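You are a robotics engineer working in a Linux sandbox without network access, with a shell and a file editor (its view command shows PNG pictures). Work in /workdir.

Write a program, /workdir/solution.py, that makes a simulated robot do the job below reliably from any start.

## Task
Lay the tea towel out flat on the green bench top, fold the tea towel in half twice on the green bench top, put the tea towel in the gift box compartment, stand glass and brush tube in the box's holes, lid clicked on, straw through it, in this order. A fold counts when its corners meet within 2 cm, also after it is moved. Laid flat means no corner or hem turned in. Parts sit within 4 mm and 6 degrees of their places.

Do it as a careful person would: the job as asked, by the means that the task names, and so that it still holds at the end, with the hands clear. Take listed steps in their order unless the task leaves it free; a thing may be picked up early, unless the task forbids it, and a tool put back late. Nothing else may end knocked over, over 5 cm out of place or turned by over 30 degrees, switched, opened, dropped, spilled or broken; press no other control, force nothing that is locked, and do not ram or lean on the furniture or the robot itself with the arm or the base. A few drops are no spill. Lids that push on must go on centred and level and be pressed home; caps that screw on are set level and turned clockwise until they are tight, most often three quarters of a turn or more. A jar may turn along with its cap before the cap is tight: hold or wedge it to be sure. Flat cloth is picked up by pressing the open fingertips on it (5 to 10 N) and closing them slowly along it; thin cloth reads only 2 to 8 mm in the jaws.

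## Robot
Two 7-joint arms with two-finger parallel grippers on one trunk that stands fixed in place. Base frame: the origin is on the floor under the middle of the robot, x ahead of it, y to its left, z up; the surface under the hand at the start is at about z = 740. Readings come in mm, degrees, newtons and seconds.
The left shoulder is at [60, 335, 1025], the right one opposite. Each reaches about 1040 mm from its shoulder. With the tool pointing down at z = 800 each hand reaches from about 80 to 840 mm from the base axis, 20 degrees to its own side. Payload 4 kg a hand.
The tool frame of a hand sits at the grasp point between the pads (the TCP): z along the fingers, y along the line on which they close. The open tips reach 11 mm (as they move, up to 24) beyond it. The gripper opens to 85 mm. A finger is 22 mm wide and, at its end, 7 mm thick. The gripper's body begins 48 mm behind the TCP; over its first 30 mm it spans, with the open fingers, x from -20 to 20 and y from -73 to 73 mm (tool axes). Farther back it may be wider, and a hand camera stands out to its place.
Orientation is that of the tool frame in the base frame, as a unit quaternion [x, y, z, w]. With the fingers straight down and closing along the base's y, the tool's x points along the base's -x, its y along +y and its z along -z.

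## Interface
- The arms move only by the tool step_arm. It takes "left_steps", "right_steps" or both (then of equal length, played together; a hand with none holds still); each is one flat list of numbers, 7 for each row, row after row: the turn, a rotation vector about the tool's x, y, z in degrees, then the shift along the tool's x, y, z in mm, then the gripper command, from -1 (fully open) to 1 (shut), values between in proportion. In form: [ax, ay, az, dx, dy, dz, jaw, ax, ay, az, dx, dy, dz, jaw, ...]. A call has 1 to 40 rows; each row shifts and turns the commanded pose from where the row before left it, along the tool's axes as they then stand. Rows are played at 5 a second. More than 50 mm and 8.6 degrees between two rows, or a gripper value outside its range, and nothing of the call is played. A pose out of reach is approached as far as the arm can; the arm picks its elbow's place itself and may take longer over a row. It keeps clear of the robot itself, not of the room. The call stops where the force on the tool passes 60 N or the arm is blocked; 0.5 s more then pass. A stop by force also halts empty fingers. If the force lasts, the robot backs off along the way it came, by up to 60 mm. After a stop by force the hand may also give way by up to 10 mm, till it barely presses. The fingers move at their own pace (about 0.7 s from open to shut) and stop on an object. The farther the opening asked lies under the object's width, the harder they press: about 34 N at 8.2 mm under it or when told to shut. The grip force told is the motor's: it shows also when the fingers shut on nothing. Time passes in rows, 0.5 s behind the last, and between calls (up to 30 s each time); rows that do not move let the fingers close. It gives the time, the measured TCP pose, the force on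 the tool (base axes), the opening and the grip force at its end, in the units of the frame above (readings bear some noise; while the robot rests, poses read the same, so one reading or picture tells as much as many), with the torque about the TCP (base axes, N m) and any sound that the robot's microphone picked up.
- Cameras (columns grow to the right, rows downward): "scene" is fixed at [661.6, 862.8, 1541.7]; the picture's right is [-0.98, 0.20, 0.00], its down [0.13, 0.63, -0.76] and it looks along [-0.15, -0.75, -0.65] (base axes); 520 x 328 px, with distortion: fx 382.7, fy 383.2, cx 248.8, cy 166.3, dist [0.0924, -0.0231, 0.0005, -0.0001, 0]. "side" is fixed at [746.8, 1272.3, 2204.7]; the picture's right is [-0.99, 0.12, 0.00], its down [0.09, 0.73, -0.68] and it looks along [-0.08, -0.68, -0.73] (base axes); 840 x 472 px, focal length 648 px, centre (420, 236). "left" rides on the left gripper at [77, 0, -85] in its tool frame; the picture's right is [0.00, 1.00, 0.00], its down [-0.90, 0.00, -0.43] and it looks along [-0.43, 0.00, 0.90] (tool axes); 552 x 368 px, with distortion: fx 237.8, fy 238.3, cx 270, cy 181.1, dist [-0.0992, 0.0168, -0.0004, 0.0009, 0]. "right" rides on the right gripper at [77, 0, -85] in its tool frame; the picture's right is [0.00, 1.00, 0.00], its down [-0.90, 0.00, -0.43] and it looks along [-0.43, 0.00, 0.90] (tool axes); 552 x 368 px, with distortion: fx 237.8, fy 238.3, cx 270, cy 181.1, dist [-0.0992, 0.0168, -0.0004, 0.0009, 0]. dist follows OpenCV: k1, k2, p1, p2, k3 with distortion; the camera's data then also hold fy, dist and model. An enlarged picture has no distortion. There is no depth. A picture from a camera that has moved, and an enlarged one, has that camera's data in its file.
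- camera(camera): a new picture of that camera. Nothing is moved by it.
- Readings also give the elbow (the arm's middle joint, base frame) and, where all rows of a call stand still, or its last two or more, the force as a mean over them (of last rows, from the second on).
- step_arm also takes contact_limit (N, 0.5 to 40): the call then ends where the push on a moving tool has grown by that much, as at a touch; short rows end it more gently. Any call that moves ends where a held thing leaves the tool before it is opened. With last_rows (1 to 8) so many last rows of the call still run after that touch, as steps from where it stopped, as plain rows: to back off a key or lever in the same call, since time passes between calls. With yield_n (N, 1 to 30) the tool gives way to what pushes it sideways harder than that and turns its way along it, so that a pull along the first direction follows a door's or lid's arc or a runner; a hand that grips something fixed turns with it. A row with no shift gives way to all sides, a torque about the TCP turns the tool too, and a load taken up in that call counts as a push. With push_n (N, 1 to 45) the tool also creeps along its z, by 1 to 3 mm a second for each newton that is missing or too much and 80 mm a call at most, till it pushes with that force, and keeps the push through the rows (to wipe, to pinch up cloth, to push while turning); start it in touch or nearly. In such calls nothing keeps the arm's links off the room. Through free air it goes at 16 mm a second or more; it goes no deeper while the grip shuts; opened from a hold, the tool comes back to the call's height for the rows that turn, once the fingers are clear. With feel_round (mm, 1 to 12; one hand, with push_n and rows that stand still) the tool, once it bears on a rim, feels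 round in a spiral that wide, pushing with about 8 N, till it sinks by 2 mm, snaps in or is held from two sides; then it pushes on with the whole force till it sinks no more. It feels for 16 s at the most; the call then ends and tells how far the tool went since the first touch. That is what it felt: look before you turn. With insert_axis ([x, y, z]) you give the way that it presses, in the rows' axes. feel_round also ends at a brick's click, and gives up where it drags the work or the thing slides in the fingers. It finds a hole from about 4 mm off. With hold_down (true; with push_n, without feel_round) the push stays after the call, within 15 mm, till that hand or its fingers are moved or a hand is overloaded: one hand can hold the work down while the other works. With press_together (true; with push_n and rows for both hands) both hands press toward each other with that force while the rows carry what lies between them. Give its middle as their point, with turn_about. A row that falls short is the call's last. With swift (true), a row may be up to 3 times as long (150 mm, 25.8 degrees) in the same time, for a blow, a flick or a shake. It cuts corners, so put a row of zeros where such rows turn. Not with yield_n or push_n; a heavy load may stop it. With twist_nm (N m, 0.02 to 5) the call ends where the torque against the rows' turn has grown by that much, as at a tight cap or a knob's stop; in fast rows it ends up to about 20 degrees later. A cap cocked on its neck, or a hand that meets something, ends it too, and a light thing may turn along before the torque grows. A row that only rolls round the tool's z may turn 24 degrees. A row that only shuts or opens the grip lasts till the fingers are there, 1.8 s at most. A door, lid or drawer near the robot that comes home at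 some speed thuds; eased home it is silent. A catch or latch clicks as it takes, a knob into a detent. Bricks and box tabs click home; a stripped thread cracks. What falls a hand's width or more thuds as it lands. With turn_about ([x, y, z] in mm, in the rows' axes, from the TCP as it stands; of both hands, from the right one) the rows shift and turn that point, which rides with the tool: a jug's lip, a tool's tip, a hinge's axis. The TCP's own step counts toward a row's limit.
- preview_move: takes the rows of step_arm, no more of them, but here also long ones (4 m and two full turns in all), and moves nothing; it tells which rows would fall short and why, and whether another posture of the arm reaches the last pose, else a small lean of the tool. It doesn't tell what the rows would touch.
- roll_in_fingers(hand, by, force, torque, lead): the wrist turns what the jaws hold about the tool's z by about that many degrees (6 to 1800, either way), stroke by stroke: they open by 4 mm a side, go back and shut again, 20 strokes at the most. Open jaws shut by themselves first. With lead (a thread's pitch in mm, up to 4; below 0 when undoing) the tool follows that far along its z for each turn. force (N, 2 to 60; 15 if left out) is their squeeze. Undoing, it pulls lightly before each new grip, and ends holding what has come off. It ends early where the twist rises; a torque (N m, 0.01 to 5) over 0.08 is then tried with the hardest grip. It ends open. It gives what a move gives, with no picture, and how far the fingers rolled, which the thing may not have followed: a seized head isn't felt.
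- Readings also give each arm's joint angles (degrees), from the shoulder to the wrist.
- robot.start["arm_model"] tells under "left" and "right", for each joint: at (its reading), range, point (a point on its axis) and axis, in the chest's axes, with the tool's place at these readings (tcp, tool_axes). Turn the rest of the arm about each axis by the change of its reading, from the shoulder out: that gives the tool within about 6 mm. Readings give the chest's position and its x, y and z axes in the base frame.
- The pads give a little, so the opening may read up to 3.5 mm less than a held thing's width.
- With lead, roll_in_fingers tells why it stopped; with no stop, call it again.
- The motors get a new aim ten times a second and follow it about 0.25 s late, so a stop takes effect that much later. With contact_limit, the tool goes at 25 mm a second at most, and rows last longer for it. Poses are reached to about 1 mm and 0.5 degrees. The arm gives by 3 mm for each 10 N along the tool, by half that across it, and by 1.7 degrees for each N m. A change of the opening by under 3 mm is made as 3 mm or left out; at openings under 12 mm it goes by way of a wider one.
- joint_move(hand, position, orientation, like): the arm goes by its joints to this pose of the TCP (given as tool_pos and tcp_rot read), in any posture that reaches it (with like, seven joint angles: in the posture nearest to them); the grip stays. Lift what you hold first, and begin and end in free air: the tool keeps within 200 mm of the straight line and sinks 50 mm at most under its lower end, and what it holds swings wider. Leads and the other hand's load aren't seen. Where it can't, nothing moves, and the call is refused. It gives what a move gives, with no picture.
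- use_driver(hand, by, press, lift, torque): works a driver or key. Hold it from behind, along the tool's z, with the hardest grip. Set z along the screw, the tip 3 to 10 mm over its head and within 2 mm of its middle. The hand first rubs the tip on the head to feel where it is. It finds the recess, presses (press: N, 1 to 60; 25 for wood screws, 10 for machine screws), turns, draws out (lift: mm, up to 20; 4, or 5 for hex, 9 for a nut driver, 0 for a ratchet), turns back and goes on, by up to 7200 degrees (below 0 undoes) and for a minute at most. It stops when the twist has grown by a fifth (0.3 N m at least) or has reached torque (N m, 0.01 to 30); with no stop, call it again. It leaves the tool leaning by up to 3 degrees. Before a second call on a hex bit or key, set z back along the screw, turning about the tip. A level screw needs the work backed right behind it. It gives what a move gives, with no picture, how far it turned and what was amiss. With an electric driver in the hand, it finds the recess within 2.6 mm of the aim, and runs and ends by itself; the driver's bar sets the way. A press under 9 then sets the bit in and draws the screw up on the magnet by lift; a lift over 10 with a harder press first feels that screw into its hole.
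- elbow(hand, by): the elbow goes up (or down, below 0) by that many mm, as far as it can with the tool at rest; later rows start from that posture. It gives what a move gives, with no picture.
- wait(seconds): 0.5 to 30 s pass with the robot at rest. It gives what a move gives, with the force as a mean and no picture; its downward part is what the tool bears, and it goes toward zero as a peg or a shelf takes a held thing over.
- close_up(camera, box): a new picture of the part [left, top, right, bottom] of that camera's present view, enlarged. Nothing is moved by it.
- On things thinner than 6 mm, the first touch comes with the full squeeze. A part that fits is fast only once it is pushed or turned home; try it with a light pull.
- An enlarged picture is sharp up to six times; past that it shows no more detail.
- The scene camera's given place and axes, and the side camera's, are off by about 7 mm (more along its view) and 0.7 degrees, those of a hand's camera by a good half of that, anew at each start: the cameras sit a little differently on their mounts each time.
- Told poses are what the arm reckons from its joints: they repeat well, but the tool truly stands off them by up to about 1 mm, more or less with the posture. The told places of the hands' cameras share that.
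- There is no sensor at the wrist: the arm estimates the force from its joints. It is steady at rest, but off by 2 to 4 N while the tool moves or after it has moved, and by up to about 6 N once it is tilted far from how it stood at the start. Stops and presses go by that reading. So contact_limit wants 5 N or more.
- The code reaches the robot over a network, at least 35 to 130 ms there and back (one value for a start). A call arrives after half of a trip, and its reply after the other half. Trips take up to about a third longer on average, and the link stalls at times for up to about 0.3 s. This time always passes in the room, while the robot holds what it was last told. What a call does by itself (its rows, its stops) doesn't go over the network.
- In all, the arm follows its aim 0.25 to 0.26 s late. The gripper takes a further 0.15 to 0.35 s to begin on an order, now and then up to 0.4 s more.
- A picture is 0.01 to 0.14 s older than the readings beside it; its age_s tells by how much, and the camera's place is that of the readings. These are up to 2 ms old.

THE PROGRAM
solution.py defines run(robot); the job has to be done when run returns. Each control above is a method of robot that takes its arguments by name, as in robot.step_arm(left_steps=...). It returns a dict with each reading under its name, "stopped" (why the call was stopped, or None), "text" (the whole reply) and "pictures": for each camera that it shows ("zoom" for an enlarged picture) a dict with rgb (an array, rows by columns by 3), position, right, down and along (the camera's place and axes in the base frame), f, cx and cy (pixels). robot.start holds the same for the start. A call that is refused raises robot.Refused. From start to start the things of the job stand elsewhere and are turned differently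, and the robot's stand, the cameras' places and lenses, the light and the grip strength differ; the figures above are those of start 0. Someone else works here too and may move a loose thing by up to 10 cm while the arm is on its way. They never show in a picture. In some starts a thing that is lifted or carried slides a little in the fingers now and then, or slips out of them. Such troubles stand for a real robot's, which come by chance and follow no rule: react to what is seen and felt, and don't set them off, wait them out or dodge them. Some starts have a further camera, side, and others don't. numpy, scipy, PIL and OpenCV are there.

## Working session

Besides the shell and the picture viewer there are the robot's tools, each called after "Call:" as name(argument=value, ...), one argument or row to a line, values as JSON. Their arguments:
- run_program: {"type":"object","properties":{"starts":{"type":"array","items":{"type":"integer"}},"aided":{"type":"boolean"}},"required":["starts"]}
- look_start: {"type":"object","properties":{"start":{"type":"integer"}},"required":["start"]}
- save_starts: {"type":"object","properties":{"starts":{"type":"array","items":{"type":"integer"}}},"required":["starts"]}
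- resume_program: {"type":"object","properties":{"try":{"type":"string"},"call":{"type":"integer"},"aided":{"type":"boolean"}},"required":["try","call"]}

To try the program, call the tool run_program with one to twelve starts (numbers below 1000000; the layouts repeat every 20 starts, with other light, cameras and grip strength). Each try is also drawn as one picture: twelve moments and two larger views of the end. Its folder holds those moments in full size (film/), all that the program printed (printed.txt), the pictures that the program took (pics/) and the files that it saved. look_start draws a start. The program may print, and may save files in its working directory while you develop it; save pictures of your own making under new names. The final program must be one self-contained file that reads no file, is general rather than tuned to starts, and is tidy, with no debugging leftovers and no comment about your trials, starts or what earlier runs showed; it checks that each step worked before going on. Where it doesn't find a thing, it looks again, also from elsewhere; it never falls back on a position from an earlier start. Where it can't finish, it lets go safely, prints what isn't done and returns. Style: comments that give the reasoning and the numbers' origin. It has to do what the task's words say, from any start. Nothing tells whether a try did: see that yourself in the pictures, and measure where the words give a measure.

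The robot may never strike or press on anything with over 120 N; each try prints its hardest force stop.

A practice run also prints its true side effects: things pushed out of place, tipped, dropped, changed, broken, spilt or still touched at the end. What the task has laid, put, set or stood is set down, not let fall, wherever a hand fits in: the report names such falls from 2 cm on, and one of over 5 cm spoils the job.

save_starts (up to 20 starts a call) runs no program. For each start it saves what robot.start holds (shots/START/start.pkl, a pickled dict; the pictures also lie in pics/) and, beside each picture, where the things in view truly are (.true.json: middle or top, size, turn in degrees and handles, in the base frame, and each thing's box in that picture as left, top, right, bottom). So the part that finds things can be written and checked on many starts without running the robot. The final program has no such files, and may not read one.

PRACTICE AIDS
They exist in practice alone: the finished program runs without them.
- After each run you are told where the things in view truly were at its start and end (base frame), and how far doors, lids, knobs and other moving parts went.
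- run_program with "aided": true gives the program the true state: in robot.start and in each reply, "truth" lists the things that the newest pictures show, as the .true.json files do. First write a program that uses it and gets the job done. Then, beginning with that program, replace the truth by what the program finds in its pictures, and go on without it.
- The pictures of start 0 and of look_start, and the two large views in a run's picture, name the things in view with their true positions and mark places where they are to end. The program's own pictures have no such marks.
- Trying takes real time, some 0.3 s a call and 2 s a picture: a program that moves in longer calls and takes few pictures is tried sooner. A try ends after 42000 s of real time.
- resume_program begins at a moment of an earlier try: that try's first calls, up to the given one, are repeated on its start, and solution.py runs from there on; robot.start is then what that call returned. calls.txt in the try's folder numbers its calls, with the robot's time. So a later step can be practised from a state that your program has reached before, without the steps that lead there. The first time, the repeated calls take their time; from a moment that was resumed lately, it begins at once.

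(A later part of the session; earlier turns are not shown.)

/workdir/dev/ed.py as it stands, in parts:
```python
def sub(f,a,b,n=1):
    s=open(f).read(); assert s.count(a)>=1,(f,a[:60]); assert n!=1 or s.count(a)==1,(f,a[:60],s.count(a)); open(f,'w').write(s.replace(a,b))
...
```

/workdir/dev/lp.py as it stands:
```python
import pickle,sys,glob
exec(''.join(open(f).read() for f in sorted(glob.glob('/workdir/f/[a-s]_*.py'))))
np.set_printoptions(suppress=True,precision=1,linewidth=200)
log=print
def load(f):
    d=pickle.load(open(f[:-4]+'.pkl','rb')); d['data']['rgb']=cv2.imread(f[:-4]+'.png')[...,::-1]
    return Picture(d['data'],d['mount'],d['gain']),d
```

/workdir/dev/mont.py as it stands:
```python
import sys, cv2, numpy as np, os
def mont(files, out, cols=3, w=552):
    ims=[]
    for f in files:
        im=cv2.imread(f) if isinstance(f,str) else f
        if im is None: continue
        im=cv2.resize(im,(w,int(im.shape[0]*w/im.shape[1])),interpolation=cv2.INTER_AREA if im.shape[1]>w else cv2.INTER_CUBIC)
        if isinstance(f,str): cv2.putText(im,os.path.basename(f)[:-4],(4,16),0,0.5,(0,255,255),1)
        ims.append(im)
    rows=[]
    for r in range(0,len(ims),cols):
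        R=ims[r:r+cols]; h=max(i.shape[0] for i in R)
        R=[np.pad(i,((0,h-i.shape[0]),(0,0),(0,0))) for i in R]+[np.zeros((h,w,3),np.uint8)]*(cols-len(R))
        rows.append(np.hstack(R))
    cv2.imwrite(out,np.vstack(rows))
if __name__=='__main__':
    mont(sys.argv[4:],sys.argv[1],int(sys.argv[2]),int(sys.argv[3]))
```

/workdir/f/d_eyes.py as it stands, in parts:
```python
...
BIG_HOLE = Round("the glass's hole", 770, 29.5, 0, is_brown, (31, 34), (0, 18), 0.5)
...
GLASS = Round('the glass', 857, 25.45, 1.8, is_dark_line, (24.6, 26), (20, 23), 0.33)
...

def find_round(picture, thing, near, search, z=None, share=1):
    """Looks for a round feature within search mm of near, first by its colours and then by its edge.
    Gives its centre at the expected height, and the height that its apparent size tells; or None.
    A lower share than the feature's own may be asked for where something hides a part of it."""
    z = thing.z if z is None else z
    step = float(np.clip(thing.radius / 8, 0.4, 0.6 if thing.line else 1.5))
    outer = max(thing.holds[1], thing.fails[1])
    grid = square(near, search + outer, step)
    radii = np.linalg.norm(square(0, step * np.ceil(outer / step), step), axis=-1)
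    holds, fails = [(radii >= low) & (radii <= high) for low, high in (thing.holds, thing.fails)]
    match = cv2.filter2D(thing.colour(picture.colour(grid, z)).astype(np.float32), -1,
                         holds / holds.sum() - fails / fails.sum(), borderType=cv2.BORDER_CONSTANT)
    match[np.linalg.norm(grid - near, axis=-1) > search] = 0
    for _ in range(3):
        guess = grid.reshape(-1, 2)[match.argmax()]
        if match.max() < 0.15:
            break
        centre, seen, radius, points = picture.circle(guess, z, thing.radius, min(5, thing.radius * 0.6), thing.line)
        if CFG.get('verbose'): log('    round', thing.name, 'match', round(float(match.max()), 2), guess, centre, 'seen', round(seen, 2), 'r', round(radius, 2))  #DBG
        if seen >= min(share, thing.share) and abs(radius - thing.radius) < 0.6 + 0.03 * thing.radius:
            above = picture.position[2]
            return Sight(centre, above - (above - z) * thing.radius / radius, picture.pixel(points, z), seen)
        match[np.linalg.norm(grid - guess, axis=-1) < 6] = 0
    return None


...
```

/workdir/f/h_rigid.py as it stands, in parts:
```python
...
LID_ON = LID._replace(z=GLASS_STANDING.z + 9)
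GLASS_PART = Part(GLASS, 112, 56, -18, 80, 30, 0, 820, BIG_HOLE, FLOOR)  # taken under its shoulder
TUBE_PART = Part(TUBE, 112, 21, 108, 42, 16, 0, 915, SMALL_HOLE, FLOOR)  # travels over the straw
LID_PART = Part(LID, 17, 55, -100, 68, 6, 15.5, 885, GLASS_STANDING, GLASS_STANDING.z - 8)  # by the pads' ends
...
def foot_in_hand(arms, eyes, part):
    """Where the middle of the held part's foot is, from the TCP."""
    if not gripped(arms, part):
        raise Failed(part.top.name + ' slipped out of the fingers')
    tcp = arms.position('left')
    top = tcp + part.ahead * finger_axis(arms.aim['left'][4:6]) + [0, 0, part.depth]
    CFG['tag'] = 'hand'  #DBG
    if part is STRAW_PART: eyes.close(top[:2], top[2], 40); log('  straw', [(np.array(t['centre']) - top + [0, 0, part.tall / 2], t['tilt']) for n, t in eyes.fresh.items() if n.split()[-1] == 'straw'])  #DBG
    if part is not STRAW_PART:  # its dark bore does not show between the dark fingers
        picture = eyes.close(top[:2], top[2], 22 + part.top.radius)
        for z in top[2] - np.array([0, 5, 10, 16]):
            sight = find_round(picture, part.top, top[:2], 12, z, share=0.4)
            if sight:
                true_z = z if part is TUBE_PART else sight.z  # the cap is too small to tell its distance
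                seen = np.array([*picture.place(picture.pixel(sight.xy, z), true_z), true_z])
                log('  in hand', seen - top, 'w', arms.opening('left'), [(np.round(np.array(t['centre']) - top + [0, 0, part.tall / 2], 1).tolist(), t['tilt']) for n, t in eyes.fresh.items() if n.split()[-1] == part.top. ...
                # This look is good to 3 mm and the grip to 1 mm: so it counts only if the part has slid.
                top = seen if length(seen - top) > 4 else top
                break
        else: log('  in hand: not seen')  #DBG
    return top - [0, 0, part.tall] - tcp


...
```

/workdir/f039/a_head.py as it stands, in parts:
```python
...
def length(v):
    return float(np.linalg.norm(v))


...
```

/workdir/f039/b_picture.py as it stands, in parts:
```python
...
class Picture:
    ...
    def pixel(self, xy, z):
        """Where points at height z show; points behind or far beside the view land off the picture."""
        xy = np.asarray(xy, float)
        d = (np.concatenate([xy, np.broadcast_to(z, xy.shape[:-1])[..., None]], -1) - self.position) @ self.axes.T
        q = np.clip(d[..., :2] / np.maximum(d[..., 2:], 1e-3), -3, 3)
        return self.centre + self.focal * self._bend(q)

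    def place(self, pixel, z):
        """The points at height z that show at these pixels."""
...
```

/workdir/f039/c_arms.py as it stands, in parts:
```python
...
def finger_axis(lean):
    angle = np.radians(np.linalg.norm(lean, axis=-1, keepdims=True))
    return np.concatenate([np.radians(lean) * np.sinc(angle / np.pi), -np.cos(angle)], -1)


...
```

Call:
run_program(
  starts=[602,604,607,610,615,618],
  aided=true,
)

```text
start 602: the program ran to its end; ended at 182 s after 144 calls; force stops 0; side effects: none; picture: runs/042_start602/film.png
truly, at the start (base frame, mm): tea towel middle [440.0, 440.0, 765.0], its own corners [[537.0, 543.0, 748.0], [520.0, 448.0, 742.0], [348.0, 357.0, 741.0], [416.0, 488.0, 788.0]], 19% lying open; green bench top top [630.0, 280.0, 740.0], turned 90.0 degrees; gift box compartment top [649.0, 102.0, 744.0], turned 43.0 degrees; gift box middle [623.0, 77.0, 760.0], turned 43.0 degrees; gift glass middle [305.0, 35.0, 801.0], turned 87.0 degrees; short steel straw middle [301.0, -35.0, 822.0], turned 87.0 degrees; green brush tube middle [299.0, -91.0, 801.0], turned 87.0 degrees; dark gift lid middle [309.0, 117.0, 753.0], turned 87.0 degrees; narrow parts tray middle [304.0, 17.0, 754.0], turned -93.0 degrees
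truly, at the end (base frame, mm): tea towel middle [440.0, 440.0, 765.0], its own corners [[537.0, 543.0, 748.0], [520.0, 448.0, 742.0], [348.0, 357.0, 741.0], [416.0, 488.0, 788.0]], 19% lying open; green bench top top [630.0, 280.0, 740.0], turned 90.0 degrees; gift box compartment top [649.0, 101.0, 744.0], turned 43.0 degrees; gift box middle [623.0, 77.0, 760.0], turned 43.0 degrees; gift glass middle [608.0, -68.0, 800.0], turned 108.0 degrees; short steel straw middle [609.0, -69.0, 827.0], turned 104.0 degrees; green brush tube middle [553.0, -10.0, 800.0], turned 100.0 degrees; dark gift lid middle [608.0, -68.0, 857.0], turned 109.0 degrees
The gift box is packed.

start 604: the program ran to its end; ended at 272 s after 174 calls; force stops 0; side effects: none; picture: runs/042_start604/film.png
truly, at the start (base frame, mm): tea towel middle [502.0, 482.0, 760.0], its own corners [[609.0, 583.0, 765.0], [577.0, 494.0, 743.0], [408.0, 396.0, 741.0], [581.0, 525.0, 775.0]], 22% lying open; green bench top top [680.0, 280.0, 740.0], turned 90.0 degrees; gift box compartment top [653.0, -5.0, 744.0], turned -71.0 degrees; gift box middle [641.0, 29.0, 760.0], turned -71.0 degrees; gift glass middle [366.0, -47.0, 801.0], turned 89.0 degrees; short steel straw middle [365.0, -117.0, 822.0], turned 89.0 degrees; green brush tube middle [364.0, -173.0, 801.0], turned 89.0 degrees; dark gift lid middle [368.0, 35.0, 753.0], turned 89.0 degrees; narrow parts tray middle [366.0, -65.0, 754.0], turned -91.0 degrees
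truly, at the end (base frame, mm): tea towel middle [502.0, 482.0, 760.0], its own corners [[609.0, 583.0, 765.0], [577.0, 494.0, 743.0], [408.0, 396.0, 741.0], [581.0, 525.0, 775.0]], 22% lying open; green bench top top [680.0, 280.0, 740.0], turned 90.0 degrees; gift box compartment top [657.0, -9.0, 744.0], turned -70.0 degrees; gift box middle [644.0, 24.0, 760.0], turned -70.0 degrees; gift glass middle [517.0, 94.0, 800.0], turned 101.0 degrees; short steel straw middle [518.0, 95.0, 826.0], turned 105.0 degrees; green brush tube middle [593.0, 123.0, 800.0], turned 110.0 degrees; dark gift lid middle [517.0, 94.0, 857.0], turned 106.0 degrees; narrow parts tray middle [366.0, -65.0, 754.0], turned -91.0 degrees
The gift box is packed.

start 607: the program ran to its end; ended at 178 s after 138 calls; force stops 0; side effects: none; picture: runs/042_start607/film.png
truly, at the start (base frame, mm): tea towel middle [439.0, 398.0, 762.0], its own corners [[551.0, 497.0, 757.0], [521.0, 409.0, 741.0], [362.0, 295.0, 741.0], [399.0, 457.0, 781.0]], 20% lying open; green bench top top [630.0, 230.0, 740.0], turned 90.0 degrees; gift box compartment top [587.0, -70.0, 744.0], turned -82.0 degrees; gift box middle [582.0, -35.0, 760.0], turned -82.0 degrees; gift glass middle [300.0, -33.0, 801.0], turned 89.0 degrees; short steel straw middle [299.0, -103.0, 822.0], turned 89.0 degrees; green brush tube middle [297.0, -159.0, 801.0], turned 89.0 degrees; dark gift lid middle [302.0, 49.0, 753.0], turned 89.0 degrees; narrow parts tray middle [300.0, -51.0, 754.0], turned -91.0 degrees
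truly, at the end (base frame, mm): tea towel middle [439.0, 398.0, 762.0], its own corners [[551.0, 497.0, 757.0], [521.0, 409.0, 741.0], [362.0, 295.0, 741.0], [399.0, 457.0, 781.0]], 20% lying open; green bench top top [630.0, 230.0, 740.0], turned 90.0 degrees; gift box compartment top [587.0, -71.0, 744.0], turned -82.0 degrees; gift box middle [582.0, -35.0, 760.0], turned -82.0 degrees; gift glass middle [472.0, 60.0, 800.0], turned 100.0 degrees; short steel straw middle [472.0, 59.0, 826.0], turned 101.0 degrees; green brush tube middle [551.0, 71.0, 800.0], turned 100.0 degrees; dark gift lid middle [472.0, 60.0, 857.0], turned 103.0 degrees; narrow parts tray middle [300.0, -51.0, 754.0], turned -91.0 degrees
The gift box is packed.

start 610: the program ran to its end; ended at 178 s after 138 calls; force stops 0; side effects: none; picture: runs/042_start610/film.png
truly, at the start (base frame, mm): tea towel middle [373.0, 376.0, 764.0], its own corners [[433.0, 502.0, 755.0], [477.0, 387.0, 741.0], [287.0, 290.0, 741.0], [412.0, 370.0, 763.0]], 21% lying open; green bench top top [630.0, 230.0, 740.0], turned 90.0 degrees; gift box compartment top [537.0, -181.0, 744.0], turned -94.0 degrees; gift box middle [539.0, -145.0, 760.0], turned -94.0 degrees; gift glass middle [303.0, -33.0, 801.0], turned 92.0 degrees; short steel straw middle [305.0, -103.0, 822.0], turned 92.0 degrees; green brush tube middle [307.0, -158.0, 801.0], turned 92.0 degrees; dark gift lid middle [300.0, 49.0, 753.0], turned 92.0 degrees; narrow parts tray middle [303.0, -51.0, 754.0], turned -88.0 degrees
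truly, at the end (base frame, mm): tea towel middle [373.0, 376.0, 764.0], its own corners [[433.0, 502.0, 755.0], [477.0, 387.0, 741.0], [287.0, 290.0, 741.0], [412.0, 370.0, 763.0]], 21% lying open; green bench top top [630.0, 230.0, 740.0], turned 90.0 degrees; gift box compartment top [537.0, -180.0, 744.0], turned -94.0 degrees; gift box middle [540.0, -144.0, 760.0], turned -94.0 degrees; gift glass middle [455.0, -27.0, 800.0], turned 100.0 degrees; short steel straw middle [455.0, -27.0, 826.0], turned 99.0 degrees; green brush tube middle [534.0, -33.0, 800.0], turned 101.0 degrees; dark gift lid middle [455.0, -28.0, 857.0], turned 100.0 degrees; narrow parts tray middle [304.0, -51.0, 754.0], turned -88.0 degrees
The gift box is packed.

start 615: the program ran to its end; ended at 169 s after 135 calls; force stops 0; side effects: none; picture: runs/042_start615/film.png
truly, at the start (base frame, mm): tea towel middle [411.0, 395.0, 761.0], its own corners [[540.0, 489.0, 760.0], [531.0, 405.0, 741.0], [334.0, 366.0, 741.0], [347.0, 464.0, 744.0]], 24% lying open; green bench top top [630.0, 230.0, 740.0], turned 90.0 degrees; gift box compartment top [587.0, 130.0, 744.0], turned 92.0 degrees; gift box middle [588.0, 94.0, 760.0], turned 92.0 degrees; gift glass middle [339.0, -64.0, 801.0], turned 90.0 degrees; short steel straw middle [340.0, -134.0, 822.0], turned 90.0 degrees; green brush tube middle [340.0, -190.0, 801.0], turned 90.0 degrees; dark gift lid middle [339.0, 18.0, 753.0], turned 90.0 degrees; narrow parts tray middle [339.0, -82.0, 754.0], turned -90.0 degrees
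truly, at the end (base frame, mm): tea towel middle [411.0, 395.0, 761.0], its own corners [[540.0, 489.0, 760.0], [531.0, 405.0, 741.0], [334.0, 366.0, 741.0], [347.0, 464.0, 744.0]], 24% lying open; green bench top top [630.0, 230.0, 740.0], turned 90.0 degrees; gift box compartment top [587.0, 130.0, 744.0], turned 92.0 degrees; gift box middle [588.0, 94.0, 760.0], turned 92.0 degrees; gift glass middle [687.0, -13.0, 800.0], turned 136.0 degrees; short steel straw middle [687.0, -13.0, 826.0], turned 140.0 degrees; green brush tube middle [606.0, -15.0, 800.0], turned 100.0 degrees; dark gift lid middle [687.0, -13.0, 855.0], turned 139.0 degrees
The gift box is packed.

start 618: the program ran to its end; ended at 183 s after 138 calls; force stops 0; side effects: none; picture: runs/042_start618/film.png
truly, at the start (base frame, mm): tea towel middle [416.0, 418.0, 765.0], its own corners [[504.0, 533.0, 752.0], [496.0, 435.0, 746.0], [323.0, 329.0, 741.0], [435.0, 455.0, 775.0]], 19% lying open; green bench top top [630.0, 230.0, 740.0], turned 90.0 degrees; gift box compartment top [581.0, -46.0, 744.0], turned -68.0 degrees; gift box middle [568.0, -12.0, 760.0], turned -68.0 degrees; gift glass middle [300.0, -26.0, 801.0], turned 93.0 degrees; short steel straw middle [304.0, -96.0, 822.0], turned 93.0 degrees; green brush tube middle [307.0, -152.0, 801.0], turned 93.0 degrees; dark gift lid middle [295.0, 56.0, 753.0], turned 93.0 degrees; narrow parts tray middle [301.0, -44.0, 754.0], turned -87.0 degrees
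truly, at the end (base frame, mm): tea towel middle [416.0, 418.0, 765.0], its own corners [[504.0, 533.0, 752.0], [496.0, 435.0, 746.0], [323.0, 329.0, 741.0], [435.0, 455.0, 775.0]], 19% lying open; green bench top top [630.0, 230.0, 740.0], turned 90.0 degrees; gift box compartment top [581.0, -45.0, 744.0], turned -68.0 degrees; gift box middle [567.0, -12.0, 760.0], turned -68.0 degrees; gift glass middle [437.0, 53.0, 800.0], turned 100.0 degrees; short steel straw middle [436.0, 53.0, 826.0], turned 99.0 degrees; green brush tube middle [511.0, 85.0, 800.0], turned 100.0 degrees; dark gift lid middle [437.0, 53.0, 857.0], turned 99.0 degrees; narrow parts tray middle [300.0, -44.0, 754.0], turned -87.0 degrees
The gift box is packed.
```

```bash
cd /workdir; for s in 602 604 607 610; do echo == $s; grep -E '^(ASTRAY|  look|pick|set|  SWING|  felt|CHECK|  SET|DONE|LOST|CRASH|FAILED)' runs/042_start$s/log.txt | cut -c1-200; done; grep -v "^  look" runs/042_start604/log.txt | cut -c1-160 | sed -n 8,70p
```

```text
== 602
ASTRAY {'the glass': array([ 42.24626347, -70.57185552]), 'the straw': array([ 13.30417956, 101.26590405]), 'the brush tube': array([51.84516529, 58.31599579])}
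  look the glass [348.1, -26.0] 1030 []
  look the glass [349.9, 11.9] 1130 [([305.0, 34.0], 0.81), ([305.0, 34.0], 0.83)]
  look the glass [305.5, 45.6] 1030 [([305.0, 34.0], 0.68)]
pick the glass [305.4, 33.8] [0.1, -0.4, 855.0] [[305.0, 35.0]]
  look the glass [305.9, 45.8] 1030 [([306.0, 34.0], 0.65)]
pick the glass [306.5, 34.1] [-0.1, -1.2, 854.8] [[306.0, 35.0]]
set the glass [608.0, -68.0] moved [0.4, -1.4] z 764.5 [-10, 61, -71, 79, 49, 55, 19]
  look the glass [605.5, -56.3] 1030 [([608.0, -68.0], 0.72)]
CHECK the glass [-0.4, 0.1] 855.2 [([608.0, -67.0, 800.0], 0)]
  look the brush tube [351.7, -23.0] 1030 []
  look the brush tube [353.5, 15.0] 1130 [([300.0, -92.0], 0.94), ([300.0, -92.0], 0.96), ([300.0, -92.0], 0.96)]
  look the brush tube [300.3, -79.6] 1030 [([300.0, -92.0], 1.0)]
pick the brush tube [299.5, -92.1] [-0.6, -0.4, 856.5] [[299.0, -91.0]]
set the brush tube [553.4, -9.2] moved [0.2, -0.4] z 758.0 [-19, 51, -81, 81, 41, 65, 23]
  SWING 0.0 0
  look the brush tube [551.3, 2.6] 1030 [([553.0, -10.0], 1.0)]
CHECK the brush tube [-0.6, -1.1] 854.6 [([552.0, -9.0, 800.0], 0)]
  look the lid [309.8, 126.5] 1030 [([310.0, 115.0], 0.97)]
pick the lid [309.6, 115.4] [-0.4, -0.2, 760.4] [[309.0, 117.0]]
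set the lid [608.2, -67.8] moved [0.6, 0.1] z 854.3 [-9, 60, -69, 79, 47, 53, 20]
  look the lid [605.7, -56.1] 1030.0 [([609.0, -68.0], 0.83)]
CHECK the lid [0.4, -0.1] 864.0 [([608.0, -67.0, 857.0], 0)]
  look the lid [606.1, -56.2] 1030.0 [([609.0, -68.0], 0.82)]
CHECK the lid [-0.0, -0.2] 863.6 [([608.0, -67.0, 857.0], 0)]
  look the straw [315.9, 75.9] 1065 []
  look the straw [317.7, 113.9] 1130 [([302.0, -36.0], 1.0)]
  look the straw [303.0, -24.3] 1065 [([302.0, -36.0], 1.0)]
pick the straw [302.3, -36.3] [-0.4, 0.1, 905.6] [[301.0, -35.0]]
set the straw [609.0, -69.0] moved [0.4, -0.8] z 863.7 [-7, 51, -72, 64, 36, 70, 27]
CHECK straw 0.0 [([609.0, -69.0, 827.0], 1)]
DONE 178.6 real 788
== 604
ASTRAY {'the glass': array([-1.89509843, 88.90275927]), 'the straw': array([ 64.29246089, -75.10895542]), 'the brush tube': array([55.25756826, 54.03559196])}
  look the glass [363.2, 54.9] 1030 []
  look the glass [363.9, 92.9] 1130 [([367.0, -47.0], 0.71)]
  look the glass [366.8, -34.6] 1030 [([367.0, -46.0], 0.71)]
pick the glass [366.7, -45.5] [-0.1, 0.8, 858.3] [[366.0, -47.0]]
set the glass [515.4, 102.3] moved [0.8, 0.8] z 767.7 [-34, 43, -61, 105, 21, 40, 50]
  felt [-0.8, -1.7, 776.8] [4.2, 0.5, 7.9]
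set the glass [514.4, 100.5] moved [-1.1, -1.9] z 767.8 [-34, 42, -60, 105, 19, 40, 52]
  felt [-1.9, -4.8, 774.8] [2.2, 0.8, 7.7]
set the glass [514.8, 97.9] moved [0.4, -2.6] z 767.7 [-33, 41, -59, 105, 18, 39, 52]
  felt [1.2, -5.2, 773.9] [2.6, 1.0, 7.1]
  SET FAILED the glass did not go into its place [366.7, -45.5]
  look the glass [366.9, -33.6] 1030 [([367.0, -43.0], 0.69)]
pick the glass [367.5, -42.8] [-0.0, 1.0, 858.5] [[367.0, -44.0]]
set the glass [517.9, 95.8] moved [3.2, -5.7] z 767.8 [-33, 41, -58, 105, 16, 39, 54]
  look the glass [515.8, 107.6] 1030 [([517.0, 95.0], 0.71)]
CHECK the glass [-0.7, -1.0] 856.3 [([516.0, 93.0, 800.0], 0)]
  look the brush tube [418.1, -106.0] 1030 []
  look the brush tube [418.8, -68.0] 1130 [([364.0, -172.0], 0.94), ([364.0, -172.0], 0.94), ([364.0, -172.0], 0.96)]
  look the brush tube [364.2, -160.1] 1030 [([364.0, -171.0], 1.0)]
pick the brush tube [364.2, -171.4] [0.2, 0.6, 860.9] [[364.0, -173.0]]
set the brush tube [592.8, 123.6] moved [3.2, -4.4] z 762.3 [-28, 39, -57, 79, 11, 63, 58]
  SWING 1.0 0
  look the brush tube [590.7, 135.5] 1030 [([593.0, 125.0], 1.0)]
CHECK the brush tube [0.2, 1.1] 856.7 [([592.0, 123.0, 800.0], 0)]
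  look the lid [366.6, 48.0] 1030 [([368.0, 37.0], 1.0)]
pick the lid [368.2, 36.7] [0.2, 0.2, 763.3] [[368.0, 35.0]]
set the lid [517.4, 94.9] moved [0.3, 0.1] z 857.1 [-29, 40, -53, 104, 12, 38, 57]
  look the lid [515.3, 106.7] 1030.0 [([517.0, 95.0], 0.72)]
CHECK the lid [0.0, 0.5] 866.6 [([517.0, 94.0, 857.0], 0)]
  look the lid [515.3, 107.1] 1030.0 [([518.0, 95.0], 0.72)]
CHECK the lid [0.7, -0.1] 866.0 [([517.0, 94.0, 857.0], 0)]
  look the straw [428.1, -179.1] 1065 []
  look the straw [428.8, -141.1] 1130 [([365.0, -115.0], 1.0)]
  look the straw [365.0, -102.8] 1065 [([366.0, -115.0], 1.0)]
pick the straw [365.5, -115.2] [-0.0, 1.0, 911.9] [[365.0, -117.0]]
set the straw [518.2, 95.0] moved [0.1, -0.2] z 866.1 [-30, 26, -52, 90, -2, 60, 64]
CHECK straw 0.0 [([518.0, 95.0, 826.0], 0)]
DONE 268.4 real 1187
== 607
ASTRAY {'the glass': array([-13.48219295,  72.07207846]), 'the straw': array([-14.20085958,  84.66909464]), 'the brush tube': array([ 31.92268314, -68.16473263])}
  look the glass [282.8, 51.6] 1030 []
  look the glass [283.9, 89.6] 1130 [([299.0, -34.0], 0.4)]
  look the glass [299.4, -21.7] 1030 [([300.0, -33.0], 0.76)]
pick the glass [299.6, -33.1] [0.2, 0.2, 856.5] [[300.0, -33.0]]
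set the glass [471.8, 61.5] moved [-0.5, 0.4] z 766.1 [-35, 47, -74, 111, 40, 40, 26]
  look the glass [469.7, 73.3] 1030 [([471.0, 62.0], 0.89)]
CHECK the glass [-0.4, 0.4] 855.1 [([472.0, 61.0, 800.0], 0)]
  look the brush tube [324.5, -214.6] 1030 []
  look the brush tube [325.6, -176.6] 1130 [([297.0, -160.0], 1.0), ([297.0, -160.0], 1.0)]
  look the brush tube [297.7, -147.6] 1030 [([297.0, -159.0], 1.0)]
pick the brush tube [297.0, -159.0] [-0.0, -0.3, 857.5] [[297.0, -159.0]]
set the brush tube [551.4, 72.6] moved [0.7, 0.5] z 760.3 [-30, 47, -78, 86, 31, 63, 35]
  SWING 0.0 0
  look the brush tube [549.3, 84.4] 1030 [([550.0, 72.0], 1.0)]
CHECK the brush tube [-1.2, -0.6] 854.8 [([551.0, 71.0, 800.0], 0)]
  look the lid [298.7, 61.5] 1030 [([301.0, 48.0], 0.97)]
pick the lid [301.3, 48.1] [-0.2, 0.9, 761.6] [[302.0, 49.0]]
set the lid [470.8, 61.1] moved [-0.6, -0.8] z 855.9 [-34, 46, -71, 112, 38, 38, 27]
  look the lid [468.7, 73.0] 1030.0 [([470.0, 61.0], 0.83)]
CHECK the lid [-0.3, 0.1] 864.9 [([471.0, 61.0, 857.0], 0)]
  look the lid [468.3, 73.1] 1030.0 [([471.0, 61.0], 0.85)]
CHECK the lid [0.6, -0.4] 864.8 [([472.0, 60.0, 857.0], 0)]
  look the straw [280.0, -5.8] 1065 []
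  look the straw [281.1, 32.2] 1130 [([298.0, -104.0], 1.0)]
  look the straw [298.1, -92.2] 1065 [([298.0, -103.0], 1.0)]
pick the straw [298.0, -103.2] [0.0, 0.6, 909.2] [[299.0, -103.0]]
set the straw [471.1, 60.8] moved [0.0, -0.1] z 863.8 [-41, 36, -84, 97, 21, 59, 36]
CHECK straw 0.0 [([472.0, 59.0, 826.0], 0)]
DONE 174.8 real 714
== 610
ASTRAY {'the glass': array([64.26160975, 74.7385747 ]), 'the straw': array([92.02947643, 32.56736121]), 'the brush tube': array([ 38.85257304, -62.18400662])}
  look the glass [368.7, 53.4] 1030 []
  look the glass [367.7, 91.4] 1130 [([303.0, -33.0], 0.61)]
  look the glass [303.2, -21.3] 1030 [([304.0, -34.0], 0.64)]
pick the glass [303.9, -33.7] [0.2, -0.1, 856.3] [[303.0, -33.0]]
set the glass [453.7, -29.7] moved [0.3, -0.4] z 765.8 [-18, 42, -65, 110, 36, 33, 18]
  look the glass [451.7, -17.9] 1030 [([454.0, -29.0], 0.92)]
CHECK the glass [0.5, 0.5] 854.8 [([453.0, -28.0, 800.0], 0)]
  look the brush tube [346.3, -209.5] 1030 []
  look the brush tube [345.4, -171.5] 1130 [([308.0, -160.0], 0.92), ([308.0, -160.0], 0.93)]
  look the brush tube [308.1, -147.8] 1030 [([308.0, -160.0], 1.0)]
pick the brush tube [308.1, -160.1] [0.1, 0.5, 856.7] [[307.0, -158.0]]
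set the brush tube [534.0, -34.9] moved [1.1, 0.5] z 760.2 [-14, 42, -68, 83, 27, 57, 29]
  SWING 1.0 0
  look the brush tube [531.9, -23.0] 1030 [([535.0, -34.0], 1.0)]
CHECK the brush tube [1.4, 0.5] 855.4 [([534.0, -33.0, 800.0], 0)]
  look the lid [302.4, 60.6] 1030 [([302.0, 48.0], 1.0)]
pick the lid [301.6, 48.2] [-0.0, -0.0, 761.2] [[300.0, 49.0]]
set the lid [455.3, -28.5] moved [1.1, 0.7] z 855.0 [-15, 40, -61, 110, 32, 31, 21]
  look the lid [453.2, -16.7] 1030.0 [([456.0, -28.0], 0.83)]
CHECK the lid [0.5, 0.2] 864.5 [([455.0, -27.0, 857.0], 0)]
  look the lid [453.7, -16.5] 1030.0 [([456.0, -29.0], 0.88)]
CHECK the lid [0.5, -0.5] 864.4 [([455.0, -28.0, 857.0], 0)]
  look the straw [398.1, -58.8] 1065 []
  look the straw [397.2, -20.8] 1130 [([339.0, -74.0], 0.78), ([306.0, -104.0], 1.0), ([306.0, -104.0], 1.0)]
  look the straw [305.3, -91.8] 1065 [([306.0, -104.0], 1.0)]
pick the straw [306.5, -104.0] [-0.0, 0.5, 908.1] [[305.0, -102.0]]
set the straw [456.0, -28.9] moved [-0.3, -0.2] z 864.7 [-23, 30, -72, 95, 16, 54, 31]
CHECK straw 0.0 [([455.0, -27.0, 826.0], 0)]
DONE 174.5 real 774
  grip 56.2 21.1 [-0.3, -1.2, 0.2] [8, 42, -43, 114, 27, 17, 26]
set the glass [515.4, 102.3] moved [0.8, 0.8] z 767.7 [-34, 43, -61, 105, 21, 40, 50]
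  in hand: not seen
  in hand: not seen
  lowered [516.3, 103.3, 778.2] to 744.0 [-1.1, 2.1, 1.4]
  TEXT the left tool went since the first touch: [-1.8, -2.3, -1.4]
  felt [-0.8, -1.7, 776.8] [4.2, 0.5, 7.9]
  lowered [513.9, 100.3, 776.2] to 744.0 [0.4, -1.0, 0.7]
set the glass [514.4, 100.5] moved [-1.1, -1.9] z 767.8 [-34, 42, -60, 105, 19, 40, 52]
  in hand: not seen
  in hand: not seen
  lowered [514.4, 100.1, 776.0] to 744.0 [0.9, -0.3, 2.1]
  TEXT the left tool went since the first touch: [-2.2, -5.2, -1.1]
  felt [-1.9, -4.8, 774.8] [2.2, 0.8, 7.7]
  lowered [512.2, 96.2, 774.5] to 744.0 [1.4, 0.1, 0.7]
set the glass [514.8, 97.9] moved [0.4, -2.6] z 767.7 [-33, 41, -59, 105, 18, 39, 52]
  in hand: not seen
  in hand: not seen
  lowered [515.1, 98.0, 774.1] to 744.0 [1.1, -0.8, 3.0]
  TEXT the left tool went since the first touch: [0.4, -5.2, -0.4]
  felt [1.2, -5.2, 773.9] [2.6, 1.0, 7.1]
  lowered [515.7, 92.9, 773.8] to 744.0 [-0.1, 1.6, 1.4]
  SET FAILED the glass did not go into its place [366.7, -45.5]
pick the glass [367.5, -42.8] [-0.0, 1.0, 858.5] [[367.0, -44.0]]
  grip 56.2 21.2 [1.5, 0.7, 0.3] [9, 41, -41, 114, 22, 16, 31]
set the glass [517.9, 95.8] moved [3.2, -5.7] z 767.8 [-33, 41, -58, 105, 16, 39, 54]
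  in hand [1.8, 0.5, 1.8] w 56.2 [([0.9, -1.4, 0.1], 0)]
  in hand [1.6, -0.0, 1.8] w 56.2 [([0.2, -1.2, -0.9], 1)]
  lowered [516.6, 95.3, 744.5] to 744.0 [-0.3, 2.6, 0.9]
CHECK the glass [-0.7, -1.0] 856.3 [([516.0, 93.0, 800.0], 0)]
pick the brush tube [364.2, -171.4] [0.2, 0.6, 860.9] [[364.0, -173.0]]
  grip 20.9 21.0 [-0.8, -0.4, 1.3] [26, 46, -38, 97, 24, 25, 20]
set the brush tube [592.8, 123.6] moved [3.2, -4.4] z 762.3 [-28, 39, -57, 79, 11, 63, 58]
  in hand [1.1, 0.1, 0.0] w 20.5 [([0.5, -1.3, -0.8], 0)]
  in hand [1.4, -0.9, 0.0] w 20.5 [([-0.7, -0.6, -2.5], 0)]
  SWING 1.0 0
  lowered [591.8, 123.6, 746.4] to 744.0 [0.7, -0.8, 0.8]
CHECK the brush tube [0.2, 1.1] 856.7 [([592.0, 123.0, 800.0], 0)]
pick the lid [368.2, 36.7] [0.2, 0.2, 763.3] [[368.0, 35.0]]
  grip 54.7 20.9 [0.8, -2.4, 1.5] [0, 45, -35, 124, 19, 4, 46]
set the lid [517.4, 94.9] moved [0.3, 0.1] z 857.1 [-29, 40, -53, 104, 12, 38, 57]
  in hand [1.0, 1.4, 1.3] w 54.7 [([0.2, -0.5, -0.0], 0)]
  in hand [1.0, 1.7, 1.1] w 54.7 [([0.3, 0.1, 0.2], 0)]
  lowered [517.4, 94.1, 848.2] to 848.0 [-2.4, -1.6, 7.4]
CHECK the lid [0.0, 0.5] 866.6 [([517.0, 94.0, 857.0], 0)]
  TEXT heard: snap
  touch [1.1, 0.1, 864.9] [-0.7, 0.1, 3.5] [0.0, 0.0]
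  press 15 [1.3, -0.1, 864.8] [-2.0, 0.3, 15.2]
CHECK the lid [0.7, -0.1] 866.0 [([517.0, 94.0, 857.0], 0)]
LID True [848.0, 865.0]
pick the straw [365.5, -115.2] [-0.0, 1.0, 911.9] [[365.0, -117.0]]
  grip 7.9 20.7 [0.2, -0.4, 2.6] [18, 36, -40, 102, 13, 28, 31]
set the straw [518.2, 95.0] moved [0.1, -0.2] z 866.1 [-30, 26, -52, 90, -2, 60, 64]
  straw [(array([-0.7, -1.4, -0.4]), 0)]
  straw [(array([-0.3, -1. , -0.4]), 0)]
  lowered [517.2, 96.9, 749.9] to 749.0 [-0.4, -1.2, 3.0]
CHECK straw 0.0 [([518.0, 95.0, 826.0], 0)]
DONE 268.4 real 1187
FINAL 276
```

```bash
cd /workdir; ls runs/042_start604/*hand.png; cat > /tmp/t.py <<'E'
exec(open('dev/lp.py').read())
CFG['verbose']=1
for f in sorted(glob.glob('runs/042_start604/*hand.png'))[:8]:
    p,d=load(f); t=d['truth'].get('gift glass'); a=d['aim']['left']
    top=a[:3]+[0,0,30]
    print(f,t and (np.array(t['centre'])+[0,0,56]-top,t['tilt']),a)
    for z in top[2]-np.array([0,5,10,16]): find_round(p,GLASS,top[:2],12,z,share=0.4)
E
python3 /tmp/t.py; python3 dev/mont.py /tmp/m.png 4 340 $(ls runs/042_start604/*hand.png | head -8)
```

```text
runs/042_start604/s24_hand.png
runs/042_start604/s25_hand.png
runs/042_start604/s27_hand.png
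runs/042_start604/s28_hand.png
runs/042_start604/s30_hand.png
runs/042_start604/s31_hand.png
runs/042_start604/s35_hand.png
runs/042_start604/s36_hand.png
runs/042_start604/s51_hand.png
runs/042_start604/s52_hand.png
runs/042_start604/s58_hand.png
runs/042_start604/s59_hand.png
runs/042_start604/s75_hand.png
runs/042_start604/s76_hand.png
runs/042_start604/s24_hand.png (array([  0.5,  -2.8, -33.9]), 1) [501.5 170.8 900.9 100.    4.3 -25.4   0. ]
    round the glass match 0.2 [503.5 171. ] [503.  169.3] seen 0.17 r 25.42
    round the glass match 0.17 [511.3 164.4] [511.2 164. ] seen 0.21 r 24.7
    round the glass match 0.15 [502.9 170.4] [503.8 167.7] seen 0.17 r 23.84
    round the glass match 0.18 [510.7 163.8] [511.1 164.4] seen 0.18 r 25.55
    round the glass match 0.17 [503.5 169.8] [503.6 167.8] seen 0.25 r 23.91
runs/042_start604/s25_hand.png (array([  0.2,  -1.9, -34. ]), 2) [515.8 102.9 872.  100.    4.3 -25.3   0. ]
    round the glass match 0.25 [517.2 103.1] [518.1 101.6] seen 0.22 r 25.85
    round the glass match 0.17 [517.2 101.9] [518.9 101.6] seen 0.15 r 25.41
    round the glass match 0.19 [517.2 101.3] [516.8 101.1] seen 0.17 r 25.47
runs/042_start604/s27_hand.png (array([  0. ,  -3.4, -31.7]), 1) [502.  173.4 902.7 100.1   4.5 -25.4   0. ]
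    round the glass match 0.21 [504.  173.6] [503.7 171.7] seen 0.18 r 25.38
    round the glass match 0.17 [504.  172.4] [504.8 169.7] seen 0.25 r 23.1
    round the glass match 0.19 [504.  172.4] [504.8 170.4] seen 0.22 r 23.59
    round the glass match 0.16 [504.  172.4] [504.5 171.5] seen 0.24 r 25.05
runs/042_start604/s28_hand.png (array([  0.5,  -3. , -32.2]), 1) [514.5 100.  871.2 100.    4.6 -25.1   0. ]
    round the glass match 0.24 [515.9  99.6] [515.8  97.4] seen 0.21 r 25.17
    round the glass match 0.19 [515.9  98.4] [517.6  98.1] seen 0.17 r 25.31
    round the glass match 0.18 [516.5  98.4] [516.9  96.4] seen 0.22 r 24.03
runs/042_start604/s30_hand.png (array([  0.8,  -1.2, -29.6]), 2) [502.2 170.2 901.6 100.1   4.6 -25.3   0. ]
    round the glass match 0.21 [503.6 171. ] [503.6 167.8] seen 0.19 r 25.15
    round the glass match 0.16 [511.4 163.2] [511.6 163.7] seen 0.19 r 25.22
    round the glass match 0.16 [503.6 169.8] [505.9 168.4] seen 0.11 r 25.42
    round the glass match 0.16 [504.2 168.6] [504.3 167.6] seen 0.22 r 24.43
runs/042_start604/s31_hand.png (array([  0.6,  -2.2, -29.6]), 1) [514.4  99.2 872.6 100.    4.2 -25.1   0. ]
    round the glass match 0.23 [515.8 100. ] [517.7  97.8] seen 0.15 r 25.47
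    round the glass match 0.19 [516.4  97.6] [516.8  99.7] seen 0.15 r 27.25
    round the glass match 0.17 [515.8  98.2] [516.9  96.4] seen 0.24 r 24.46
runs/042_start604/s35_hand.png (array([ 0.9, -1.4,  0.1]), 0) [501.1 172.4 901.9 100.1   4.8 -25.3   0. ]
    round the glass match 0.35 [502.5 172.6] [502.7 173.5] seen 0.53 r 26.0
    round the glass match 0.32 [500.1 173.2] [500.3 172.9] seen 0.36 r 24.66
    round the glass match 0.36 [500.1 173.2] [500.3 173.6] seen 0.33 r 25.39
    round the glass match 0.32 [502.5 173.8] [502.1 173.5] seen 0.25 r 25.24
    round the glass match 0.22 [501.3 184. ] [504.1 183.8] seen 0.0 r 25.45
    round the glass match 0.19 [496.5 174.4] [499.6 175.4] seen 0.26 r 26.93
runs/042_start604/s36_hand.png (array([ 0.2, -1.2, -0.9]), 1) [518.8  97.2 871.9 100.2   4.4 -24.8   0. ]
    round the glass match 0.28 [520.2  96.8] [520.2  97.9] seen 0.51 r 26.03
    round the glass match 0.31 [517.2  97.4] [517.6  97.2] seen 0.29 r 24.79
    round the glass match 0.2 [523.2  99.8] [517.6  97.2] seen 0.29 r 24.79
    round the glass match 0.31 [517.2  97.4] [517.6  97.9] seen 0.28 r 25.57
    round the glass match 0.18 [523.2  98.6] [517.7  97.6] seen 0.31 r 25.48
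    round the glass match 0.17 [520.8 105.2] [522.2  98.8] seen 0.22 r 25.54
    round the glass match 0.32 [520.2  98. ] [519.6  97.8] seen 0.25 r 25.07
    round the glass match 0.2 [514.2  99.2] [519.6  97.8] seen 0.26 r 25.09
```

View /tmp/m.png

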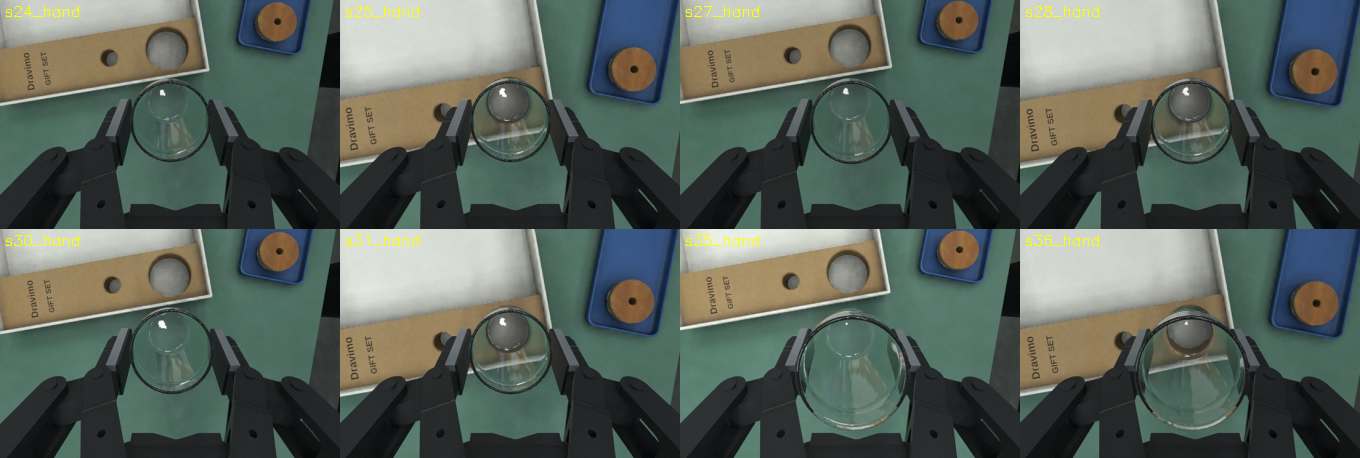

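```bash
cd /workdir; cat > /tmp/e.py <<'E'
exec(open('/workdir/dev/ed.py').read())
f='f/d_eyes.py'
sub(f,"z=None, share=1):","z=None, share=None):")
sub(f,"A lower share than the feature's own may be asked for where something hides a part of it.","For other views than from close above, another share than the feature's own may be asked for.")
sub(f,"min(share, thing.share)","(share or thing.share)")
f='f/h_rigid.py'
sub(f,"for z in top[2] - np.array([0, 5, 10, 16]):","for z in top[2] - np.arange(0, part.depth + 11, 5):  # it may have slid down as far as the pads' ends")
sub(f,"80, 30, 0, 820, BIG_HOLE","80, 30, 0, 835, BIG_HOLE")
E
python3 /tmp/e.py; cat > /tmp/t.py <<'E'
exec(open('dev/lp.py').read())
bad=0;n=0
for f in sorted(glob.glob('runs/0[34]*/*hand.png')):
    p,d=load(f); t=d['truth'].get('gift glass'); a=d['aim']['left']
    if not t or length(np.array(t['centre'][:2])-a[:2])>10 or a[2]-t['centre'][2]>70 or a[2]-t['centre'][2]<15: continue
    top=a[:3]+[0,0,30]; true=np.array(t['centre'])+[0,0,56]-top; seen=None
    for z in top[2]-np.arange(0,41,5):
        s=find_round(p,GLASS,top[:2],12,z,share=0.4)
        if s: seen=np.array([*p.place(p.pixel(s.xy,z),s.z),s.z])-top; break
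    n+=1
    if seen is None or length(seen-true)>3.5 or abs(true[2])>4: print(f,true,seen,s and round(s.share,2),z-top[2])
print(n)
E
python3 /tmp/t.py
```

```text
runs/039_start613/s41_hand.png [-0.5  0.1 -1.2] None None -40.0
runs/042_start604/s24_hand.png [  0.5  -2.8 -33.9] [  1.5  -1.6 -32.4] 0.68 -30.0
runs/042_start604/s25_hand.png [  0.2  -1.9 -34. ] [  1.3  -1.7 -31.9] 0.75 -30.0
runs/042_start604/s27_hand.png [  0.   -3.4 -31.7] [  3.2  -5.2 -22.2] 0.4 -20.0
runs/042_start604/s28_hand.png [  0.5  -3.  -32.2] [  1.3  -1.9 -29.8] 0.75 -25.0
runs/042_start604/s30_hand.png [  0.8  -1.2 -29.6] [  3.   -5.6 -20.4] 0.43 -20.0
runs/042_start604/s31_hand.png [  0.6  -2.2 -29.6] [  1.5  -1.7 -27.9] 0.69 -25.0
60
```

```bash
cd /workdir; cat > /tmp/t.py <<'E'
exec(open('dev/lp.py').read())
for name,part in (('gift glass',GLASS_PART),('green brush tube',TUBE_PART),('dark gift lid',LID_PART)):
  n=0;E=[]
  for f in sorted(glob.glob('runs/0[34]*/*hand.png')):
    p,d=load(f); t=d['truth'].get(name); a=d['aim']['left']
    if not t: continue
    top=a[:3]+part.ahead*finger_axis(a[4:6])+[0,0,part.depth]; true=np.array(t['centre'])+[0,0,part.tall/2]-top
    if length(true[:2])>10 or not -45<true[2]<6: continue
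    if name=='dark gift lid' and 'short steel straw' in d['truth'] and d['truth']['short steel straw']['centre'][2]>840: continue
    ss=[(s.share-(top[2]-z)/100,z,s) for z in top[2]-np.arange(0,part.depth+11,5) if (s:=find_round(p,part.top,top[:2],12,z,share=0.4))]
    seen=None
    if ss:
        _,z,s=max(ss,key=lambda x:x[0]); tz=z if part is TUBE_PART else s.z
        seen=np.array([*p.place(p.pixel(s.xy,z),tz),tz])-top
    n+=1
    if seen is None or length(seen-true)>4 or length(true)>4: print(f,true,t['tilt'],seen,ss and (round(s.share,2),z-top[2]))
  print(name,n)
E
python3 /tmp/t.py
```

```text
runs/039_start613/s41_hand.png [-0.5  0.1 -1.2] 0 None []
runs/042_start604/s24_hand.png [  0.5  -2.8 -33.9] 1 [  1.5  -1.6 -32.4] (np.float64(0.68), np.float64(-30.0))
runs/042_start604/s25_hand.png [  0.2  -1.9 -34. ] 2 [  1.3  -1.7 -31.9] (np.float64(0.75), np.float64(-30.0))
runs/042_start604/s27_hand.png [  0.   -3.4 -31.7] 1 [  1.7  -1.6 -30.2] (np.float64(0.72), np.float64(-30.0))
runs/042_start604/s28_hand.png [  0.5  -3.  -32.2] 1 [  1.3  -1.9 -29.8] (np.float64(0.75), np.float64(-25.0))
runs/042_start604/s30_hand.png [  0.8  -1.2 -29.6] 2 [  1.6  -2.1 -27.9] (np.float64(0.68), np.float64(-25.0))
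runs/042_start604/s31_hand.png [  0.6  -2.2 -29.6] 1 [  1.5  -1.6 -27.9] (np.float64(0.75), np.float64(-30.0))
gift glass 60
runs/039_start604/s54_hand.png [ 0.1 -1.6 -0.4] 0 [ 0.2  2.  -5. ] (np.float64(0.76), np.float64(-5.0))
runs/039_start606/s52_hand.png [-0.5 -0.7 -0.1] 0 [-0.2  2.3 -5. ] (np.float64(0.81), np.float64(-5.0))
runs/039_start608/s82_hand.png [ 0.6 -1.7 -0.7] 0 [ 0.6  1.4 -5. ] (np.float64(0.74), np.float64(-5.0))
runs/039_start608/s83_hand.png [ 0.4 -1.6 -1.1] 0 [ -0.    3.7 -10. ] (np.float64(0.75), np.float64(-10.0))
runs/039_start612/s48_hand.png [ 0.3  3.6 -0.8] 4 [ 0.3  1.7 -5. ] (np.float64(0.81), np.float64(-5.0))
runs/039_start612/s49_hand.png [-0.1  4.6  0.2] 4 [0.5 0.4 0. ] (np.float64(0.83), np.float64(0.0))
runs/039_start614/s60_hand.png [ 0.2 -0.5 -1.7] 0 [-0.3  2.1 -5. ] (np.float64(0.58), np.float64(-5.0))
runs/039_start617/s80_hand.png [ 0.2 -1.  -0.3] 0 [-0.6  2.1 -5. ] (np.float64(0.79), np.float64(-5.0))
runs/039_start617/s81_hand.png [-0.3 -1.4 -0.1] 0 [-0.4  1.9 -5. ] (np.float64(0.83), np.float64(-5.0))
runs/040_start602/s22_hand.png [-1.9  5.5 -0.2] 6 [-0.3 -1.3  0. ] (np.float64(0.57), np.float64(0.0))
runs/040_start602/s24_hand.png [-1.5  7.   0.7] 7 [ 0.1 -1.5  0. ] (np.float64(0.57), np.float64(0.0))
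runs/040_start602/s25_hand.png [-1.6  7.   0.6] 7 [-0.1 -1.5  0. ] (np.float64(0.67), np.float64(0.0))
runs/040_start602/s27_hand.png [-1.   7.  -0.6] 7 [-0.8  1.6 -5. ] (np.float64(0.57), np.float64(-5.0))
runs/040_start602/s28_hand.png [-1.1  7.9  0.5] 8 [-0.1 -1.1  0. ] (np.float64(0.65), np.float64(0.0))
runs/040_start604/s20_hand.png [-0.1 -0.2 -1.2] 0 [ 0.3  2.  -5. ] (np.float64(0.79), np.float64(-5.0))
runs/040_start604/s21_hand.png [-0.4 -0.5 -1. ] 0 [ 0.4  2.6 -5. ] (np.float64(0.82), np.float64(-5.0))
runs/040_start612/s22_hand.png [ 0.7  0.  -1.4] 0 [ 1.3  1.8 -5. ] (np.float64(0.75), np.float64(-5.0))
runs/041_start604/s20_hand.png [ 0.7 -1.4  0.1] 0 [ 0.3  2.2 -5. ] (np.float64(0.78), np.float64(-5.0))
runs/042_start604/s51_hand.png [ 0.5 -1.3 -0.8] 0 [ 0.3  2.5 -5. ] (np.float64(0.76), np.float64(-5.0))
runs/042_start618/s42_hand.png [ 0.  -0.5  0.3] 0 [-1.4  1.  -5. ] (np.float64(0.75), np.float64(-5.0))
green brush tube 58
dark gift lid 50
```

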